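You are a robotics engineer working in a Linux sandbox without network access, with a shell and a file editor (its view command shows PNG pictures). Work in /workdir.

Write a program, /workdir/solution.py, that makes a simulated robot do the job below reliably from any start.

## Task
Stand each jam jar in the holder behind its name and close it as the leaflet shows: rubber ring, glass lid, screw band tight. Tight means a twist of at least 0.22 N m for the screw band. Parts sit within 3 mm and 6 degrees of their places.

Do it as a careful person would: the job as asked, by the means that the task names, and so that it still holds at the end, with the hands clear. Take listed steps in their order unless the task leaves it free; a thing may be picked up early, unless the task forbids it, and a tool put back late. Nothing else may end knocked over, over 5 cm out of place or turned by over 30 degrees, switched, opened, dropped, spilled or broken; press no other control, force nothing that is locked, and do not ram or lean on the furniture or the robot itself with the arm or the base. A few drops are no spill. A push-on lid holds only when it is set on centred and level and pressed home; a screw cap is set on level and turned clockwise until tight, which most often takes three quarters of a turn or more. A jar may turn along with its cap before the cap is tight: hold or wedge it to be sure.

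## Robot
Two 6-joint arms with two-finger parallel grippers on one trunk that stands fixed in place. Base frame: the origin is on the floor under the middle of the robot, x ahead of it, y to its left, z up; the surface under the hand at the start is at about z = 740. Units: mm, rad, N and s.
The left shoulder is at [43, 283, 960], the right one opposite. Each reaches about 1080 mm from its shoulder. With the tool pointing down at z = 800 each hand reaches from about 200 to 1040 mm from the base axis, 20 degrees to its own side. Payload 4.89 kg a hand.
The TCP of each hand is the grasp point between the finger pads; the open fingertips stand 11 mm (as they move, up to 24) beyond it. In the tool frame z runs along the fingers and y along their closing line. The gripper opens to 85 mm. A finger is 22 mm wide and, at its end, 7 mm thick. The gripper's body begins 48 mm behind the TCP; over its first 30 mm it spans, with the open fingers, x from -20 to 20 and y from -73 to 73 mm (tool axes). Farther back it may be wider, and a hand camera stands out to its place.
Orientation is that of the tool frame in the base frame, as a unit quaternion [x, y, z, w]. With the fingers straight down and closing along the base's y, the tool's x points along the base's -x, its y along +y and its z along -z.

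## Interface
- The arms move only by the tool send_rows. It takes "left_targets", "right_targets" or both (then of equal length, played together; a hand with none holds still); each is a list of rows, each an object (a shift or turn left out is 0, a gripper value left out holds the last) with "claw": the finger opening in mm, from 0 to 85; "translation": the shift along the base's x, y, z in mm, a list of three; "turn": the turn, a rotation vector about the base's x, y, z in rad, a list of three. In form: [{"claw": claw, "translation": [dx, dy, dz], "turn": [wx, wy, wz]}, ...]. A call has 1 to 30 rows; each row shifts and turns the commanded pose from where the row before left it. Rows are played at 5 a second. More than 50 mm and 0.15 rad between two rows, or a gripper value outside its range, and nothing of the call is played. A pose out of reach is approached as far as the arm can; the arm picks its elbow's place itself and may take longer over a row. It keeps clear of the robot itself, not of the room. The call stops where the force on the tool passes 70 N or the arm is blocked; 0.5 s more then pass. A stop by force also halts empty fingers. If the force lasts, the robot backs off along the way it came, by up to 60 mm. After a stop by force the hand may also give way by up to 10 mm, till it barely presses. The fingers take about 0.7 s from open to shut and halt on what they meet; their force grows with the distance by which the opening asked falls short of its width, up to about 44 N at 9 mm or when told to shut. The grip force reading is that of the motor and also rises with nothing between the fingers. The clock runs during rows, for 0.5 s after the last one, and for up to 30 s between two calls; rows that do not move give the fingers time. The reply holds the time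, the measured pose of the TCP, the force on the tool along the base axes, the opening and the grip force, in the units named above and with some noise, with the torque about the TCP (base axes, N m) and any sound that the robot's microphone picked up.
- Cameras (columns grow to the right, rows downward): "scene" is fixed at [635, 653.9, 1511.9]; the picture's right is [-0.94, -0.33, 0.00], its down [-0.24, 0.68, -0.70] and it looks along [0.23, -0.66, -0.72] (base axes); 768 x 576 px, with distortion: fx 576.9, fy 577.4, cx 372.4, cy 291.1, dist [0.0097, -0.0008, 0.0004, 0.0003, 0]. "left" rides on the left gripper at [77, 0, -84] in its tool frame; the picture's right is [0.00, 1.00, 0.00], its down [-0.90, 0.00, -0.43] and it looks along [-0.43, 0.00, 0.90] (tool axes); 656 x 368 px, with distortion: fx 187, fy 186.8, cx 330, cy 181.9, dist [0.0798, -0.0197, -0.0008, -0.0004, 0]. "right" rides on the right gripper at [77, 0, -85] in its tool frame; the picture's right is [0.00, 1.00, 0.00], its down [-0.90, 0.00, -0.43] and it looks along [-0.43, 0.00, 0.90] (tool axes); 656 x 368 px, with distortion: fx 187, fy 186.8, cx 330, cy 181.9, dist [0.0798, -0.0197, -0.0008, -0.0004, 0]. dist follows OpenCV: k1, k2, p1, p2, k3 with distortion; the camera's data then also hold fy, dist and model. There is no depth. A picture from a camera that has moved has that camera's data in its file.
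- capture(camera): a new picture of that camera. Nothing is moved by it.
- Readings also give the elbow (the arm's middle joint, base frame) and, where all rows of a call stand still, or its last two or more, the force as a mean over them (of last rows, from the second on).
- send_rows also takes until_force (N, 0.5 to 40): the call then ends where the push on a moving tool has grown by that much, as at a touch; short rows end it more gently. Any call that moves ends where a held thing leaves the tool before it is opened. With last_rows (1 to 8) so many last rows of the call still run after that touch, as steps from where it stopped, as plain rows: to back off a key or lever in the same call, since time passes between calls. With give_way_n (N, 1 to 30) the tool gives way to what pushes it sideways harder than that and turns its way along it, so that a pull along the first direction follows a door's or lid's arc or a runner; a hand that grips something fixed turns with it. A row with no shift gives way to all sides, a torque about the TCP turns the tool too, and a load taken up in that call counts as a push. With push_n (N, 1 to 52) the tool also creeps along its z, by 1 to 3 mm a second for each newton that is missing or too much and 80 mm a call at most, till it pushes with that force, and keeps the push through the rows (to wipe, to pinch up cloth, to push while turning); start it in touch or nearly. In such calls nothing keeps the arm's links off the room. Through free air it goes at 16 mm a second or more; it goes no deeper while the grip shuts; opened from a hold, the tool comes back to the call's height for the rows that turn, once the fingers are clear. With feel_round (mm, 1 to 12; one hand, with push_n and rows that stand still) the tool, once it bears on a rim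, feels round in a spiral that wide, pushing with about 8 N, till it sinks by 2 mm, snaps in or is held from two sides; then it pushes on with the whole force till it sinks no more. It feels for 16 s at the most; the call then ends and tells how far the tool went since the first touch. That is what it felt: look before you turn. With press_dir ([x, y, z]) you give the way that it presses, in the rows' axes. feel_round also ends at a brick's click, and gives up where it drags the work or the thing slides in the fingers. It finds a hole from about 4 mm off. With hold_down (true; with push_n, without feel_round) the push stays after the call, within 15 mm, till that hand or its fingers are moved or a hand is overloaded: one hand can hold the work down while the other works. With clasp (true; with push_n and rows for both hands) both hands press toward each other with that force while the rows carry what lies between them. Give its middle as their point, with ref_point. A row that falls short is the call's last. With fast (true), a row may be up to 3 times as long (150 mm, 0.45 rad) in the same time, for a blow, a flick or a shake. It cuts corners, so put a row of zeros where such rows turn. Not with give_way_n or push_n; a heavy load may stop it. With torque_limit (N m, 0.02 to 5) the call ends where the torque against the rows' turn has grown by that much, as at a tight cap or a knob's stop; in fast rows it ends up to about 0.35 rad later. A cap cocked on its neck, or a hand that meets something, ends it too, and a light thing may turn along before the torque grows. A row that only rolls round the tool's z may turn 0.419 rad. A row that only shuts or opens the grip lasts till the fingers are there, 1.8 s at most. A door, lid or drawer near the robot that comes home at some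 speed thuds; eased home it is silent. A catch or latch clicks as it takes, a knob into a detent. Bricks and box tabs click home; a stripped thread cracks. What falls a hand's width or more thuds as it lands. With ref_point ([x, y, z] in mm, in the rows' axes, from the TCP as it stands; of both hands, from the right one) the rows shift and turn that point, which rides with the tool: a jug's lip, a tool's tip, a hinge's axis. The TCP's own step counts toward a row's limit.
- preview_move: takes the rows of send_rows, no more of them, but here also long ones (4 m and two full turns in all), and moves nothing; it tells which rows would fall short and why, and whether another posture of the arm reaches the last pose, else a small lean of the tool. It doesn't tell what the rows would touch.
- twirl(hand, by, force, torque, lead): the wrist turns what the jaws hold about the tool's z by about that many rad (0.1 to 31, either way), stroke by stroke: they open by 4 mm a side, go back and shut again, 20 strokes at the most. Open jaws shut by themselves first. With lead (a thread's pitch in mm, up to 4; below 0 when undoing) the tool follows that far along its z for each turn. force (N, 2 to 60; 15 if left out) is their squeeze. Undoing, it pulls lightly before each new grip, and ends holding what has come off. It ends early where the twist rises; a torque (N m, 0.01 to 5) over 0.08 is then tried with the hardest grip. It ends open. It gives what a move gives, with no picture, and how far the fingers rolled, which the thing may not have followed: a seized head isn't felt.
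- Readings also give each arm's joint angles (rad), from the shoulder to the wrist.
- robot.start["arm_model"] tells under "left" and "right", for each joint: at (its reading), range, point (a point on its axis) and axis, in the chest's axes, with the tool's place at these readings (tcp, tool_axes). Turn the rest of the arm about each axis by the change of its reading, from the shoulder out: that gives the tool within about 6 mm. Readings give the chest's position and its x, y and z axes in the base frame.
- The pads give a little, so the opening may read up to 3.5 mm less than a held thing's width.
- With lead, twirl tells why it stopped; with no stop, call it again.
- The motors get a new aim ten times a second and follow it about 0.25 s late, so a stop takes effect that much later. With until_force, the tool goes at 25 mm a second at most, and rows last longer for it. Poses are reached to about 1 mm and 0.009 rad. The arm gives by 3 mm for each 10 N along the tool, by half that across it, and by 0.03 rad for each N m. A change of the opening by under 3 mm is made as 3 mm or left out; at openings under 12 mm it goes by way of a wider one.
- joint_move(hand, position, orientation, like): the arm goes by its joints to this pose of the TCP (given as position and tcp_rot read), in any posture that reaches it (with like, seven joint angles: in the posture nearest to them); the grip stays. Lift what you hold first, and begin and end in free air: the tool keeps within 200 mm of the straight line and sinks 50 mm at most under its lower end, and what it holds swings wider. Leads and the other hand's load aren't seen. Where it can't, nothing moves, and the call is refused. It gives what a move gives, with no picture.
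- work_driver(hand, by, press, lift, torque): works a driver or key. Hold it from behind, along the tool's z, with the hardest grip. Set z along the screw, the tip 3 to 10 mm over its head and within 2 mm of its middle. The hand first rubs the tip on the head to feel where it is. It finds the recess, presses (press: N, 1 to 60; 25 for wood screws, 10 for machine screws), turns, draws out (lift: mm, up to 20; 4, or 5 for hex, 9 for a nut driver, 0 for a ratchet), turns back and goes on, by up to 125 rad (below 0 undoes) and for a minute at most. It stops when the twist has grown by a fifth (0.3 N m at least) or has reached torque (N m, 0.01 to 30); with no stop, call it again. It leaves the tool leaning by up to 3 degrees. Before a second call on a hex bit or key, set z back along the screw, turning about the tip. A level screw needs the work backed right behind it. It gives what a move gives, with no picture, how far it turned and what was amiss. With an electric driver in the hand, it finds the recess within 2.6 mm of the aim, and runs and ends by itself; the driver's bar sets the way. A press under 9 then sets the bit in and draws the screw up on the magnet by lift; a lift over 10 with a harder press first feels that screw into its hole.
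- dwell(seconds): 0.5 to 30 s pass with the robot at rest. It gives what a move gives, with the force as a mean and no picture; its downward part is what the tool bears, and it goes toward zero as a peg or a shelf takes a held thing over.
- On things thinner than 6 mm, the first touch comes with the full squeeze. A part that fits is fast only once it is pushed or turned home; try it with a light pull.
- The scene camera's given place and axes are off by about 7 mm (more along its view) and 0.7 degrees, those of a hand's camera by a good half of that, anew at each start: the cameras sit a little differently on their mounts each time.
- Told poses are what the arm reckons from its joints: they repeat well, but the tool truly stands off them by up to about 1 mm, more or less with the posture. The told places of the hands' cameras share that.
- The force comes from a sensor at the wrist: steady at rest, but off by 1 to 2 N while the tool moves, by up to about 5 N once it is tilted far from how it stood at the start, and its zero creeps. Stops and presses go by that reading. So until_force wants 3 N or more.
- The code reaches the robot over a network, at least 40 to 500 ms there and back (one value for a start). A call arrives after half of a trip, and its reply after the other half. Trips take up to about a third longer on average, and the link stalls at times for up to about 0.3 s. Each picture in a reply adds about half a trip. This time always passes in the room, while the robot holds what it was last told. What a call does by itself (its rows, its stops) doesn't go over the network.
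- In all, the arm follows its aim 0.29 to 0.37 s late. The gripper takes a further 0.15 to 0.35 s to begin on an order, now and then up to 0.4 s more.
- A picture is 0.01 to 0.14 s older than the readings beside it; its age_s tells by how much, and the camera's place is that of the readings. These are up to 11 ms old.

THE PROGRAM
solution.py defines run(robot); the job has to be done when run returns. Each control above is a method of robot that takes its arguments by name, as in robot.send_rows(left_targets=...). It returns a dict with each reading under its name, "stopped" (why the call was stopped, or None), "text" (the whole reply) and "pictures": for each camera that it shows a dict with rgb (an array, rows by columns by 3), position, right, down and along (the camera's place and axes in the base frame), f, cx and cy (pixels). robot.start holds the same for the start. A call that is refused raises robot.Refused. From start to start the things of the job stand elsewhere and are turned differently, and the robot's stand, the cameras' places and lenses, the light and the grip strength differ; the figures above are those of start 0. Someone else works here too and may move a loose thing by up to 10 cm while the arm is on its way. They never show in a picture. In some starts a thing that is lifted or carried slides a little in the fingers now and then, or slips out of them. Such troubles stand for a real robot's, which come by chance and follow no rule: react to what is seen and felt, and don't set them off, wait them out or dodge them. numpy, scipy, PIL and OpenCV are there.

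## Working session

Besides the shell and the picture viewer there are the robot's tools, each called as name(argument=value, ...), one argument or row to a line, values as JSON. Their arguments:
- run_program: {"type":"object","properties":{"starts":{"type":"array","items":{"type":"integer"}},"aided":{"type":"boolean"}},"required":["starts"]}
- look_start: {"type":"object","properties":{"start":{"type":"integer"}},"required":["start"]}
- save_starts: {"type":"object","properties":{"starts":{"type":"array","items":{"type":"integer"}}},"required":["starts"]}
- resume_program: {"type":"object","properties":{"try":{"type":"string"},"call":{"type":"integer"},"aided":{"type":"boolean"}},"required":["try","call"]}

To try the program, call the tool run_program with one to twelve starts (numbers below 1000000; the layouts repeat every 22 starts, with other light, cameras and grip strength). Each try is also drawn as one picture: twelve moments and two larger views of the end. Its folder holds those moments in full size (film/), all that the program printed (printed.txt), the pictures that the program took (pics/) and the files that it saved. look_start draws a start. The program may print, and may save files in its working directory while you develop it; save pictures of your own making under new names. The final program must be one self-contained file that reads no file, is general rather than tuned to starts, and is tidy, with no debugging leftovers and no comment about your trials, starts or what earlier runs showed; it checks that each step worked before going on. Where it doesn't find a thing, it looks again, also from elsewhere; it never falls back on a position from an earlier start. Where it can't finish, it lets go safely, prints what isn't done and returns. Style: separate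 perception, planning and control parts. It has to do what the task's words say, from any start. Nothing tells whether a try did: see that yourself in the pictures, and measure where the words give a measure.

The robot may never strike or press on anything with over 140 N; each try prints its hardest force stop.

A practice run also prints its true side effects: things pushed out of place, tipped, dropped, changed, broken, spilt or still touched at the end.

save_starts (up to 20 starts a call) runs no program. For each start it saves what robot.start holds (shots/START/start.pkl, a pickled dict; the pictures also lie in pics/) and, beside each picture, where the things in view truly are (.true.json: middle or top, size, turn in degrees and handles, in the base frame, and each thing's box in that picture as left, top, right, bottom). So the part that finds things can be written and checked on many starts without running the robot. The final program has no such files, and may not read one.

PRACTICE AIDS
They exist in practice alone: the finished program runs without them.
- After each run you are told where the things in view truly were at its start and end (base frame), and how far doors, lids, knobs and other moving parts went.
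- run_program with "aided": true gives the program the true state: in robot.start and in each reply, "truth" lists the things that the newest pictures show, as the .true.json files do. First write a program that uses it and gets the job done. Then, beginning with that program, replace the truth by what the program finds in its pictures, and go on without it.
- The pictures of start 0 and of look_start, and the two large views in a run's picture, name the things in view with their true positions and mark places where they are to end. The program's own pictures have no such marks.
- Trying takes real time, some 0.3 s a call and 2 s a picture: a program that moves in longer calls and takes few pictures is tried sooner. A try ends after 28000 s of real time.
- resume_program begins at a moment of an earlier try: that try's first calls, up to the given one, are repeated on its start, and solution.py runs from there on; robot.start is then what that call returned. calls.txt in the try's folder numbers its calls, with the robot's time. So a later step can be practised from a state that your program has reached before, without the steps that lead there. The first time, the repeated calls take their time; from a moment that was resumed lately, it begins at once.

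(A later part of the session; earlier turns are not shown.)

```bash
cd /workdir; ls; wc -l src/*.py; cat e2.py
```

```text
build.sh
cam0.py
cases.pkl
chk.py
devhook.py
dv.py
e1.py
e2.py
ed.py
exp1.py
exp10.py
exp2.py
exp3.py
exp4.py
exp5.py
exp6.py
exp7.py
exp8.py
exp9.py
jarcases.pkl
jarclose.pkl
ld.py
lg.sh
lib0.py
m.py
mounts.pkl
mounts2.pkl
pics
rp.py
runs
sh.sh
shots
solution.py
src
src_027
src_031
src_034
start0
stray.py
t1.py
t10.py
t11.py
t12.py
t2.py
t20.py
t21.py
t22.py
t23.py
t24.py
t25.py
t26.py
t27.py
t28.py
t29.py
t3.py
t30.py
t31.py
t32.py
t33.py
t34.py
t35.py
t36.py
t37.py
t38.py
t39.py
t4.py
t40.py
t41.py
t42.py
t43.py
t44.py
t45.py
t46.py
t47.py
t48.py
t49.py
t5.py
t50.py
t6.py
t7.py
t8.py
t9.py
tm.py
trk.py
v
   52 src/00_head.py
  261 src/10_camera.py
  123 src/20_holder.py
  170 src/30_parts.py
  164 src/40_held.py
  102 src/45_fallen.py
  178 src/50_plan.py
  181 src/60_arm.py
  480 src/70_job.py
 1711 total
from ed import sub
import re
sub('from scipy.optimize','from scipy import ndimage\nfrom scipy.optimize')
sub('TRIES = 8','TRIES = 10')
# geometry helpers move up to perception
BD='''def box_distance(points, size, corner=0.0):
    """Distance of points from a rounded rectangle about the origin, below 0 inside it."""
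    beyond = np.abs(np.asarray(points)[..., :2]) - (np.array(size) / 2 - corner)
    return np.linalg.norm(np.maximum(beyond, 0), axis=-1) + np.minimum(beyond.max(-1), 0) - corner


'''
sub(BD,'')
sub('class Outline:',BD+'class Outline:')
sub('''        return self.point(*POCKETS[index], height)
''','''        return self.point(*POCKETS[index], height)

    def gap(self, points):
        """How far points lie beside the holder, as seen from above."""
        return box_distance(turned(points - self.point(0, 0), -self.yaw), HOLDER_SIZE, HOLDER_CORNER)


def hidden(eye, points, holder, filled, margin):
    """Which points the holder and its jars, grown by a margin, hide from an eye."""
    def passing(height):
        part = np.maximum(height - points[:, 2:], 0) / (eye[2] - points[:, 2:])
        return points + part * (eye - points)

    behind = (points[:, 2] < HOLDER_TOP - 2) & (holder.gap(passing(HOLDER_TOP)) < margin)
    for index, height in itertools.product(filled, np.linspace(HOLDER_TOP, BAND_TOP + 4 * margin - 8, 6)):
        ray = turned(passing(height) - holder.pocket(index), -holder.yaw)
        behind |= box_distance(ray, (JAR_WIDTH, JAR_WIDTH)) < margin
    return behind
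''')
sub('''    clear = np.ones(len(placed), bool)
    for index in filled:
        for height in np.linspace(HOLDER_TOP, BAND_TOP + 4, 6):
            part = (height - HOLDER_TOP) / (view.origin[2] - HOLDER_TOP)
            ray = turned(placed + part * (view.origin - placed) - holder.pocket(index), -holder.yaw)
            clear &= np.abs(ray[:, :2]).max(1) > JAR_WIDTH / 2 + 3
    outline = outline.only(clear)
''','''    outline = outline.only(~hidden(view.origin, placed, holder, filled, 3))
''')
sub('''KINDS = (JAR, RING, LID, BAND)
''','''FALLEN = Kind("fallen jar", "left", 31.0, 0.0, 48.0, 48.0, 14.0, (TABLE,), 0.0)
KINDS = (JAR, RING, LID, BAND)
''')
s=open('src/30_parts.py').read()
a=s.index('def measure_leaning');b=s.index('def find_parts');s=s[:a]+s[b:]
a=s.index('    seen, part = part, min(');b=s.index('    if part.share < 0.6 or not looks_like')
s=s[:a]+'''    part = min(options, key=lambda option: abs(option.position[2] - free[2])
               - 2 * (option.position[2] == kind.rests[0]))
'''+s[b:]
open('src/30_parts.py','w').write(s)

s=open('src/50_plan.py').read()
a=s.index('def plan_grasps');b=s.index('def slide_clearance')
s=s[:a]+'''def plan_grasps(side, part, obstacles, most_lean=25):
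    """The ways to take a part, best first: within reach, upright, with room for the fingers.

    A ring that is off its peg leaves no room for the fingers below it, and is taken by its wall,
    where that is highest.
    """
    kind, grasps, usual = part.kind, [], part.position[2] == part.kind.rests[0] and not part.slope
    yaws = wrap(part.yaw + np.radians(range(0, 360, 90 if kind in (JAR, FALLEN) else 15)))
    pinch, by_wall = kind.pinch if usual else max(kind.pinch, -0.4), kind is RING and not usual
    if by_wall:
        width, ways = RING_WALL, [(-kind.hole, 24), (kind.hole, 24)]
    else:
        width, ways = kind.width, [(0, 2 * kind.radius + 20)] if kind is FALLEN else [(0, kind.width + 14), (0, kind.width + 8)]
    for yaw, (aside, opening) in itertools.product(yaws[np.abs(yaws) < STROKE + 0.3], ways):
        rise = aside * math.sin(part.slope) * math.sin(part.yaw - yaw)
        tips = part.position[2] + pinch + rise
        tcp = np.r_[part.position[:2], tips + fingertip(width)] + turned([0, aside, 0], yaw)
        lean = least_lean(side, [tcp, tcp + up(CLEAR - min(tips, part.position[2]))], yaw, most_lean)
        if lean is None:
            continue
        room = room_for_hand(np.r_[tcp[:2], tips], yaw, opening, obstacles)
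        tcp[2] = tips + tip_drop(width, lean)
        if by_wall:
            ahead = fingertip(width) * math.sin(lean) - min(30 * lean, 9)
        else:
            ahead = (tcp[2] - part.position[2] - kind.height * 0.6) * math.tan(lean)
        merit = min(room, 8) + 0.3 * (opening - width) - 20 * lean - abs(yaw) + 3 * rise
        grasps.append(Grasp(tcp - turned([ahead, 0, 0], yaw), yaw, lean, opening, width, room, merit))
    return sorted(grasps, key=lambda grasp: -grasp.merit)


def plan_nudges(side, ring, obstacles, axis):
    """Lanes (start, end, rotation) on which the shut fingers push a steep ring over or off its prop.

    The best come first: with room for the hand, well below the ring's top, downhill, and away from
    the table's edge.
    """
    half, lanes = RING.radius * math.sin(ring.slope), []
    levels = [top + 3 for top in (TABLE, MAT_TOP, HOLDER_TOP) if -half - 6 < top - ring.position[2] < half]
    for heading, across in itertools.product(axis + np.radians(range(0, 360, 15)), (0, math.pi / 2)):
        yaw, uphill = wrap(heading + across, math.pi), math.cos(heading - ring.yaw)
        back = RING.radius * math.sqrt(1 - (uphill * math.sin(ring.slope)) ** 2) + FINGER_WIDTH / 2 + 6
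        ends = ring.position + turned([[-back, 0, 0], [20, 0, 0]], heading)
        lean = least_lean(side, [np.r_[end[:2], CLEAR + 27] for end in ends], yaw)
        for tips, aside in itertools.product(levels if lean is not None else (), range(-9, 10, 3)):
            lane = np.linspace(*ends, 5) + turned([0, aside, tips - ring.position[2]], heading)
            room = min(room_for_hand(point, yaw, 8, obstacles) for point in lane)
            merit = (4 * min(room, 3) + min(ring.position[2] + half - tips, 12) - 5 * uphill
                     + 3 * math.cos(heading) - 0.2 * abs(aside) - 10 * lean)
            lane += turned([-fingertip(0) * math.sin(lean), 0, tip_drop(0, lean)], yaw)
            lanes.append((merit, heading, (lane[0], lane[-1], hand_rotation(yaw, lean))))
    lanes.sort(key=lambda item: -item[0])
    chosen = []
    for _, heading, lane in lanes:
        if all(abs(wrap(heading - other)) > 1 for other, _ in chosen):
            chosen.append((heading, lane))
    return [lane for _, lane in chosen[:2]]


'''+s[b:]
s=s.replace('''    width: float
    merit: float''','''    width: float
    room: float
    merit: float''')
open('src/50_plan.py','w').write(s)

sub('''        self.mount = self.hold = None
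''','''        self.mount = self.hold = None
        self.taken = {}     # for each kind, the last one taken, with a place and a yaw to set it down
''')
sub('''    def release(self, width):
        self.hold = None
        self.grip(width + 11)
''','''    def release(self):
        width, self.hold = max(self.opening, self.hold.width if self.hold else 0), None
        self.grip(width + 11)
''')
sub('''        seen = measure_hold(view or self.look(), self.hold)
''','''        seen = measure_hold(view or self.look(), self.hold) if self.hold.kind in KINDS else None
''')
s=open('src/60_arm.py').read().rstrip('\n')+'''

    def take(self, part, grasp):
        """Pick up a part from just above it."""
        kind, rotation = part.kind, hand_rotation(grasp.yaw, grasp.lean)
        lightly = kind is RING and grasp.width == RING.width
        top = part.position[2] + kind.height + math.sin(part.slope) * kind.radius
        over = np.r_[grasp.position[:2], top + 8 + tip_drop(grasp.width, grasp.lean)]
        self.move(np.r_[over[:2], max(self.aim[2] - 15 * (not part.on_holder), over[2])], rotation, grasp.opening)
        if self.aim[2] > over[2] + 15 and self.feel(over, 7):
            raise Setback(f"the fingers met something above a {kind.name}")
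        self.settle(over, rotation, 0.6)
        if self.feel(grasp.position, 7) and self.position[2] > grasp.position[2] + (8 if kind is FALLEN else 2):
            raise Setback(f"the fingers met something beside a {kind.name}")
        if lightly:
            self.pinch_lightly(grasp.width)
        else:
            self.grip(max(grasp.width - 8, 0))
        if not grasp.width - 3.5 < self.opening < (JAR_LIP if kind is FALLEN else grasp.width) + 3.5:
            raise Setback(f"the fingers did not close on a {kind.name}")
        offset = turned(part.position - self.position, -grasp.yaw)
        offset[1] *= grasp.width < kind.width
        self.hold, self.taken[kind] = Hold(kind, offset, grasp.lean, grasp.width), replace(part, yaw=grasp.yaw)
        self.move(self.aim + up(24), step=4.0 if lightly else 12.0)

    def put_down(self, place=None):
        """Set down what is held, by default where it came from.

        A ring that is not seen in the fingers may still hang there askew.
        """
        kind, held = self.hold.kind, self.still_holds()
        place = self.taken[kind] = place or self.taken[kind]
        if held or kind is RING:
            self.rise()
            above = np.r_[place.position[:2], self.aim[2]] - turned([*self.hold.offset[:2], 0], place.yaw)
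            short = reachable(self.side, above, hand_rotation(place.yaw, self.hold.lean)) - above
            self.hover(place.position + short + up(14), place.yaw)
        if held:
            self.feel(self.aim - up(14 if kind is RING else 30), 4, 2)
        self.release()

'''
open('src/60_arm.py','w').write(s)

s=open('src/70_job.py').read()
a=s.index('    def sweep(self)');b=s.index('    def give_back');s=s[:a]+s[b:]
s=s.replace('''        inside = box_distance(turned(part.position - self.holder.point(0, 0), -self.holder.yaw), HOLDER_SIZE)
        if not part.on_holder:
            return inside > 10
        return inside < 0 and''','''        gap = self.holder.gap(part.position)
        if not part.on_holder:
            return gap > 10
        return gap < 0 and''')
s=s.replace('''    @property
    def edges(self):
        """Points round the tops of the holder and the mats."""
        rim = Outline.rectangle((0, 0), HOLDER_SIZE, 6).at(self.holder.point(0, 0), self.holder.yaw)
        return [rim.points] + [Outline.rectangle((0, 0), MAT_SIZE, 6).at([x, y, MAT_TOP], yaw).points
                               for x, y, yaw in self.mats]

''','')
s=s.replace('''    def is_loose(self, part):''','''    def obstacles(self, parts=()):
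        """Points round the tops of the holder, its jars, the mats and these parts."""
        rims = [Outline.rectangle((0, 0), HOLDER_SIZE, 6).at(self.holder.point(0, 0), self.holder.yaw)]
        rims += [Outline.rectangle((0, 0), MAT_SIZE, 6).at([x, y, MAT_TOP], yaw) for x, y, yaw in self.mats]
        rims += [Outline.circle(0.55 * part.kind.width, part.kind.height).at(part.position)
                 for part in [*self.jars, *parts]]
        return np.vstack([rim.points for rim in rims])

    def is_loose(self, part):''')
s=s.replace('''class Job:
''','''class Rescue:
    """Puts a jar or a ring that has fallen on the free table, the right way up."""

    def __init__(self, bench):
        self.bench = bench
        self.rounds = 0

    def survey(self):
        """Pictures of the whole table."""
        views = []
        for side, sign in SIDES.items():
            arm = self.bench.use(side)
            for x, y in ((700, 130), (940, 130), (940, 400), (700, 400)):
                arm.go(reachable(side, [x, sign * y, 950], hand_rotation()), hand_rotation(), FULLY_OPEN)
                views.append(arm.look())
        return views

    def look_round(self, arm, point):
        """The ring near this point, from pictures taken on all sides of it, or None."""
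        bench, views = self.bench, []
        for turn, ahead in ((-1, 0), (0, 0), (0, CAMERA_OFFSET), (0, CAMERA_OFFSET + 55), (1, 0)):
            rotation = hand_rotation(bench.holder.yaw + turn * math.pi / 2)
            station = np.r_[point[:2], CLEAR + 15] + turned([ahead, 0, 0], bench.holder.yaw)
            arm.go(reachable(arm.side, station, rotation), rotation, FULLY_OPEN)
            views.append(arm.look())
        rings = find_stray_rings(views, bench.holder, bench.filled, (point[:2] - 50, point[:2] + 50), 2.0)
        return rings[0] if rings and rings[0].share > 0.4 else None

    def ring(self, views):
        """Take a ring that lies nearly flat to the free table; push a steeper one over."""
        bench = self.bench
        self.rounds += 1
        for guess in find_stray_rings(views + self.survey(), bench.holder, bench.filled):
            arm = bench.use(nearer_side(guess.position[1]))
            ring = self.look_round(arm, guess.position)
            if ring is None:
                continue
            if ring.slope < 0.2:
                ring.slope, ring.position[2] = 0.0, min(RING.rests, key=lambda z: abs(z - ring.position[2]))
            grasps = plan_grasps(arm.side, ring, bench.obstacles(), 40) if ring.slope < 0.6 else []
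            if grasps and (not ring.slope or (grasps[0].room > 2 and self.rounds % 2)):
                arm.take(ring, grasps[0])
                place = np.array([WORK_X - 10, bench.holder.y + arm.sign * 175, TABLE])
                return arm.put_down(Part(RING, place, yaw=arm.yaw / 2))
            lanes = plan_nudges(arm.side, ring, bench.obstacles(), bench.holder.yaw)
            for start, end, rotation in lanes[self.rounds % 3 == 0:]:
                arm.go(np.r_[start[:2], CLEAR + 27], rotation, 0)
                if not arm.feel(start):
                    arm.feel(end, 6, SLIDE)
                    arm.feel(arm.aim + (start - arm.aim) / 4)
                    return arm.rise()

    def jar(self, views):
        """Lay a fallen jar on the free table with its mouth to the left, and turn it up from there."""
        bench, spot = self.bench, np.array([WORK_X - 20, 330, TABLE])
        missing = [name for name, stack in zip(bench.names, bench.stacks) if not stack]
        position = find_fallen_jar(views + self.survey(), bench.holder, bench.filled, missing)
        arm = bench.use(FALLEN.side)
        for _ in range(0 if position is None else 5):
            station = np.r_[position[0] + CAMERA_OFFSET, position[1], CLEAR + 15]
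            arm.go(reachable(arm.side, station, hand_rotation()), hand_rotation(), FULLY_OPEN)
            view = arm.look()
            if position is spot and measure_nearby(view, Part(JAR, spot)):
                return
            jar = measure_fallen(view, position)
            turn = wrap(math.pi / 2 - jar.yaw)
            if position is spot and abs(turn) < 0.3:
                return self.turn_up(arm, jar)
            grasps = plan_grasps(arm.side, jar, bench.obstacles())
            if not grasps:
                raise Setback("a fallen jar is out of reach")
            arm.take(jar, grasps[0])
            arm.put_down(Part(FALLEN, spot, yaw=np.clip(wrap(arm.yaw + turn), -STROKE, STROKE)))
            position = spot

    @staticmethod
    def turn_up(arm, jar):
        """Grip a lying jar with the hand leaning towards its mouth, and lean the hand over the other way."""
        lean, along, above = math.radians(-55), 36.0, 10.0
        grip = jar.position + turned([along - JAR_LIP / 2, 0, JAR_WIDTH / 2 + above], jar.yaw)
        arm.move(np.r_[grip[:2], arm.aim[2]], hand_rotation(jar.yaw), JAR.width + 20)
        arm.move(grip + up(60), hand_rotation(jar.yaw, lean))
        if arm.feel(grip, 7):
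            raise Setback("the fingers met something beside a fallen jar")
        arm.grip(JAR.width - 8)
        if abs(arm.opening - JAR.width) > 3.5:
            raise Setback("the fingers did not close on a fallen jar")
        arm.hold = Hold(FALLEN, np.array([above, 0, -along]), lean + math.pi / 2, JAR.width)
        arm.taken[FALLEN] = jar
        arm.move(grip + up(45), step=12.0)
        arm.put_down()


class Job:
''')
s=s.replace('''        self.taken = {}         # for each kind, the last one taken, with a place and a yaw to set it down
''','''        self.rescue = Rescue(self.bench)
''')
a=s.index('    def search(self, arm, kind)');b=s.index('    # ---- setting parts')
s=s[:a]+'''    def search(self, kind):
        """The loose parts of this kind, and other parts that may be in the fingers' way."""
        arm, views = self.bench.use(kind.side), []
        stations = [(x, arm.sign * y) for x, y in ((900, 270), (760, 270), (880, 440), (760, 60), (700, -120))]
        stations.insert(2, self.bench.holder.point(10, 0)[:2] + [CAMERA_OFFSET, 0])
        for x, y in stations:
            arm.go(reachable(arm.side, [x, y, 950], hand_rotation()), hand_rotation(), FULLY_OPEN)
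            views.append(arm.look())
            parts = [part for part in find_parts(views[-1], kind, kind.rests)
                     if self.bench.is_loose(part) and self.misses(part) < (2 if part.share < 0.7 else 5)]
            if parts:
                return parts, find_parts(views[-1], BAND, BAND.rests[:1]) if kind is LID else []
        views += self.inspect(arm.side)
        if kind in (JAR, RING):
            (self.rescue.jar if kind is JAR else self.rescue.ring)(views)
        raise Setback(f"no {kind.name} lay ready to be taken")

    def fetch(self, kind):
        """Pick up the part of this kind that is easiest to take; returns the arm that holds it."""
        parts, others = self.search(kind)

        def side_for(part):
            return nearer_side(part.position[1] + 100 * SIDES[kind.side])

        def grasps_for(part):
            around = [other for other in parts + others if distance(other.position, part.position) > 20]
            return plan_grasps(arm.side if arm else side_for(part), part, self.bench.obstacles(around))

        arm = None
        part = max(parts, key=lambda part: max([grasp.merit for grasp in grasps_for(part)], default=-99)
                   + 20 * part.share - 8 * self.misses(part))
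        arm, earlier = self.bench.use(side_for(part)), self.misses(part)
        self.tried.append(part)
        yaw = (0.0, 0.8, -0.8)[earlier % 3]
        station = part.position + turned([CAMERA_OFFSET * part.on_holder, 0, kind.height + 53], yaw)
        if any(distance(station, jar.position) < 130 for jar in self.bench.jars):
            station[2] = max(station[2], CLEAR + arm.overhang)
        arm.go(reachable(arm.side, station, hand_rotation(yaw)), hand_rotation(yaw), FULLY_OPEN)
        view = arm.look()
        part = measure_closely(view, part) or measure_nearby(view, part)
        grasps = grasps_for(part) if part else []
        if not grasps:
            raise Setback(f"a {kind.name} cannot be taken where it was seen")
        arm.take(part, grasps[earlier % len(grasps)])
        arm.check_hold()
        return arm

'''+s[b:]
s=s.replace('self.put_back(arm)','arm.put_down()').replace('arm.release(arm.hold.width)','arm.release()').replace('arm.release(RING.width)','arm.release()').replace('arm.release(BAND.width)','arm.release()')
s=s.replace('self.taken[JAR].jam','arm.taken[JAR].jam')
s=s.replace('''        arm = self.bench.use(kind.side)
        if not arm.hold:
            self.fetch(arm, kind)
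''','''        if any(arm.hold for arm in self.arms.values()):
            raise Setback("a hand is not free")
        arm = self.fetch(kind)
''')
a=s.index('    def fill(self)');b=s.index('    def run(self)')
s=s[:a]+'''    def inspect(self, side):
        """Look whether all parts are still in their pockets; returns the pictures."""
        return [self.look_into(self.bench.use(side), index)[0] for index in self.bench.filled]

    def fill(self):
        """Add the parts in the leaflet's order: first all jars, then all rings, lids and bands."""
        setbacks, inspected = Counter(), set()
        while due := [(len(stack), index) for index, stack in enumerate(self.bench.stacks)
                      if index not in self.bench.tight and setbacks[len(stack), index] < TRIES]:
            level, index = max(due) if max(due)[0] == len(KINDS) else min(due)
            if level < len(KINDS) and level not in inspected:
                inspected.add(level)
                self.attempt(self.inspect, KINDS[level].side, tries=2)
            else:
                setbacks[level, index] += not self.attempt(*self.next_step(index), tries=1)

'''+s[b:]
s=s.replace('self.attempt(self.inspect, tries=1)','self.attempt(self.inspect, BAND.side, tries=1)')
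open('src/70_job.py','w').write(s)
s=open('src/50_plan.py').read()
a=s.index('def rim_of');b=s.index('def room_for_hand');open('src/50_plan.py','w').write(s[:a]+s[b:])
```

```bash
cd /workdir; cat build.sh; cat devhook.py
```

```text
#!/bin/bash
# build.sh [extra files]: concatenates src and extras into solution.py
cd /workdir; cat src/*.py "$@" > solution.py; python3 -c "import ast;ast.parse(open('solution.py').read())"
python3 /workdir/chk.py

# ---- development logging
import pickle as _pk, contextlib as _cl, traceback as _tb
np.set_printoptions(precision=2,suppress=True,linewidth=220)
_N=[0];_LOG=[None]
def log(*a):
    if _LOG[0] is None: _LOG[0]=open('log.txt','w')
    print(*a,file=_LOG[0],flush=True)
class _Proxy:
    def __init__(s,r): s._r=r;s.start=r.start;s.Refused=r.Refused;s.state=r.start;s.truth=r.start.get('truth')
    def __getattr__(s,name):
        f=getattr(s._r,name)
        def call(**kw):
            import sys
            rep=f(**kw);_N[0]+=1
            if rep.get('truth'): s.truth=rep['truth']
            fr=sys._getframe(1);st=[]
            while fr and len(st)<5: st.append(fr.f_code.co_name);fr=fr.f_back
            st=[x for x in st if x not in('play','travel','<lambda>','_inner','attempt')][:3]
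            if name=='capture':
                r=dict(rep);r['state']={k:v for k,v in s.state.items() if k not in('pictures','truth','text','arm_model')}
                me=sys._getframe(1).f_locals.get('self');r['mount']=getattr(me,'mount',None);r['by']=st
                _pk.dump(r,open(f'p{_N[0]}.pkl','wb'));log(f'#{_N[0]} pic',kw['camera'],'<'.join(st))
            elif 't' in rep:
                s.state=rep;h=kw.get('hand') or ('left' if 'left_targets' in kw else 'right' if 'right_targets' in kw else getattr(sys._getframe(1).f_locals.get('self'),'side','left'))
                e=Rotation.from_quat(rep[h+'_tcp_rot'])*Rotation.from_quat([0,1,0,0]).inv()
                txt=' '.join(x for x in rep['text'].split('\n') if not x.startswith(('stops so far','left_','right_','chest','t:','left joints','right joints')))
                log(f'#{_N[0]} t{rep["t"]}',h[0],'<'.join(st),rep[h+'_position'],np.round(e.as_euler('ZYX',degrees=True),1).tolist(),'F',rep[h+'_wrist_force'],'Mz',rep[h+'_moment'][2],'w',rep[h+'_grip_width'],rep[h+'_finger_force'],txt.replace('the force on the tool changed by as much as was asked; the commanded pose now lies on the row\'s line, as far along as the tool got','TOUCH'))
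            return rep
        return call
_inner=run
def run(robot):
    try: _inner(_Proxy(robot))
    except Exception:
        log(_tb.format_exc());raise
_ROB=[None]
_KEY={'jar':'jam jar','rubber ring':'ring','glass lid':'lid','screw band':'band'}
_MID={'jar':31,'rubber ring':2,'glass lid':1,'screw band':10}
def _true(kind,pos):
    T=[t for t in (_ROB[0].truth or []) if _KEY[kind.name] in t['name']]
    if not T: return ''
    t=min(T,key=lambda t:np.linalg.norm(np.array(t['centre'])-up(_MID[kind.name])-pos))
    return f"| true-est {np.array(t['centre'])-up(_MID[kind.name])-pos} tilt {t['tilt']} yaw {t['yaw']} {t['name'][:5]}"
def _th(h):
    T=[t for t in (_ROB[0].truth or []) if 'holder' in t['name']]
    return f"H({h.x:.1f},{h.y:.1f},{math.degrees(h.yaw):.1f})"+(f" true {T[0]['centre'][:2]} {T[0]['yaw']+90}" if T else '') if h else 'None'
def _spy(name,fmt,callers=None):
    f=globals()[name]
    def g(*a,**k):
        import sys
        r=f(*a,**k)
        if callers is None or sys._getframe(1).f_code.co_name in callers: log('  =',name,fmt(r,*a))
        return r
    globals()[name]=g
_pf=lambda p,*a: f"{p.kind.name} {p.position} sh {p.share:.2f} yaw {math.degrees(p.yaw):.0f} slope {math.degrees(p.slope):.0f} {_true(p.kind,p.position)}" if p else 'None'
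_spy('measure_closely',_pf);_spy('read_pocket',lambda r,v,m,st,f:f"{[k.name[-4:] for k in r[0]]} {r[1]} {_true(r[0][-1],np.r_[r[1],r[0][-1].seat])}" if r else 'None');_spy('ring_offset',lambda r,*a:str(r));_spy('pocket_is_empty',lambda r,*a:str(r))
_spy('measure_hold',lambda r,v,h:f"{h.kind.name} off {r.offset} d {r.offset-h.offset} lean {math.degrees(r.lean):.1f} dl {math.degrees(r.lean-h.lean):.1f} {_true(h.kind,v.tool.position+turned(r.offset,yaw_of(v.tool.rotation)))}" if r else 'None')
_spy('find_holder',lambda r,*a:_th(r));_spy('refine_holder',lambda r,*a:f"{_th(r[0])} sh {r[1]:.2f}",('look_into','locate'))
_spy('calibrate',lambda r,*a:f"{np.degrees(r[0][:3])} {r[0][3:]} {_th(r[1])} sh {r[2]:.2f}")
_spy('find_parts',lambda r,v,k,*a:k.name+' '+' '.join(f"{p.position.round()}{p.share:.2f}" for p in r))
for _n in('read_jar','read_names','find_mat','plan_draw','plan_return'): _spy(_n,lambda r,*a:str(r))
_print=print
def print(*a,**k):
    if 'file' not in k: log('!!',*a)
    _print(*a,**k)
def run(robot):
    _ROB[0]=_Proxy(robot)
    try: _inner(_ROB[0])
    except Exception:
        log(_tb.format_exc());_print('CRASH',_tb.format_exc()[-200:])
def _tr(name): return [(t['centre'],t['tilt'],t['yaw']) for t in (_ROB[0].truth or []) if name in t['name'] and 'board' not in t['name'] and t['centre'][2]<810 and (name!='jam jar' or t['tilt']>3)]
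_spy('find_stray_rings',lambda r,*a:' | '.join(f"{p.position+up(2)} {p.share:.2f} y{math.degrees(p.yaw):.0f} s{math.degrees(p.slope):.0f}" for p in r)+f" true {_tr('rubber')}")
_spy('find_fallen_jar',lambda r,*a:f"{r} true {_tr('jam jar')}")
_spy('measure_fallen',lambda p,*a:f"{p.position+up(24)} {p.share:.2f} y{math.degrees(p.yaw):.0f} true {_tr('jam jar')}")
```

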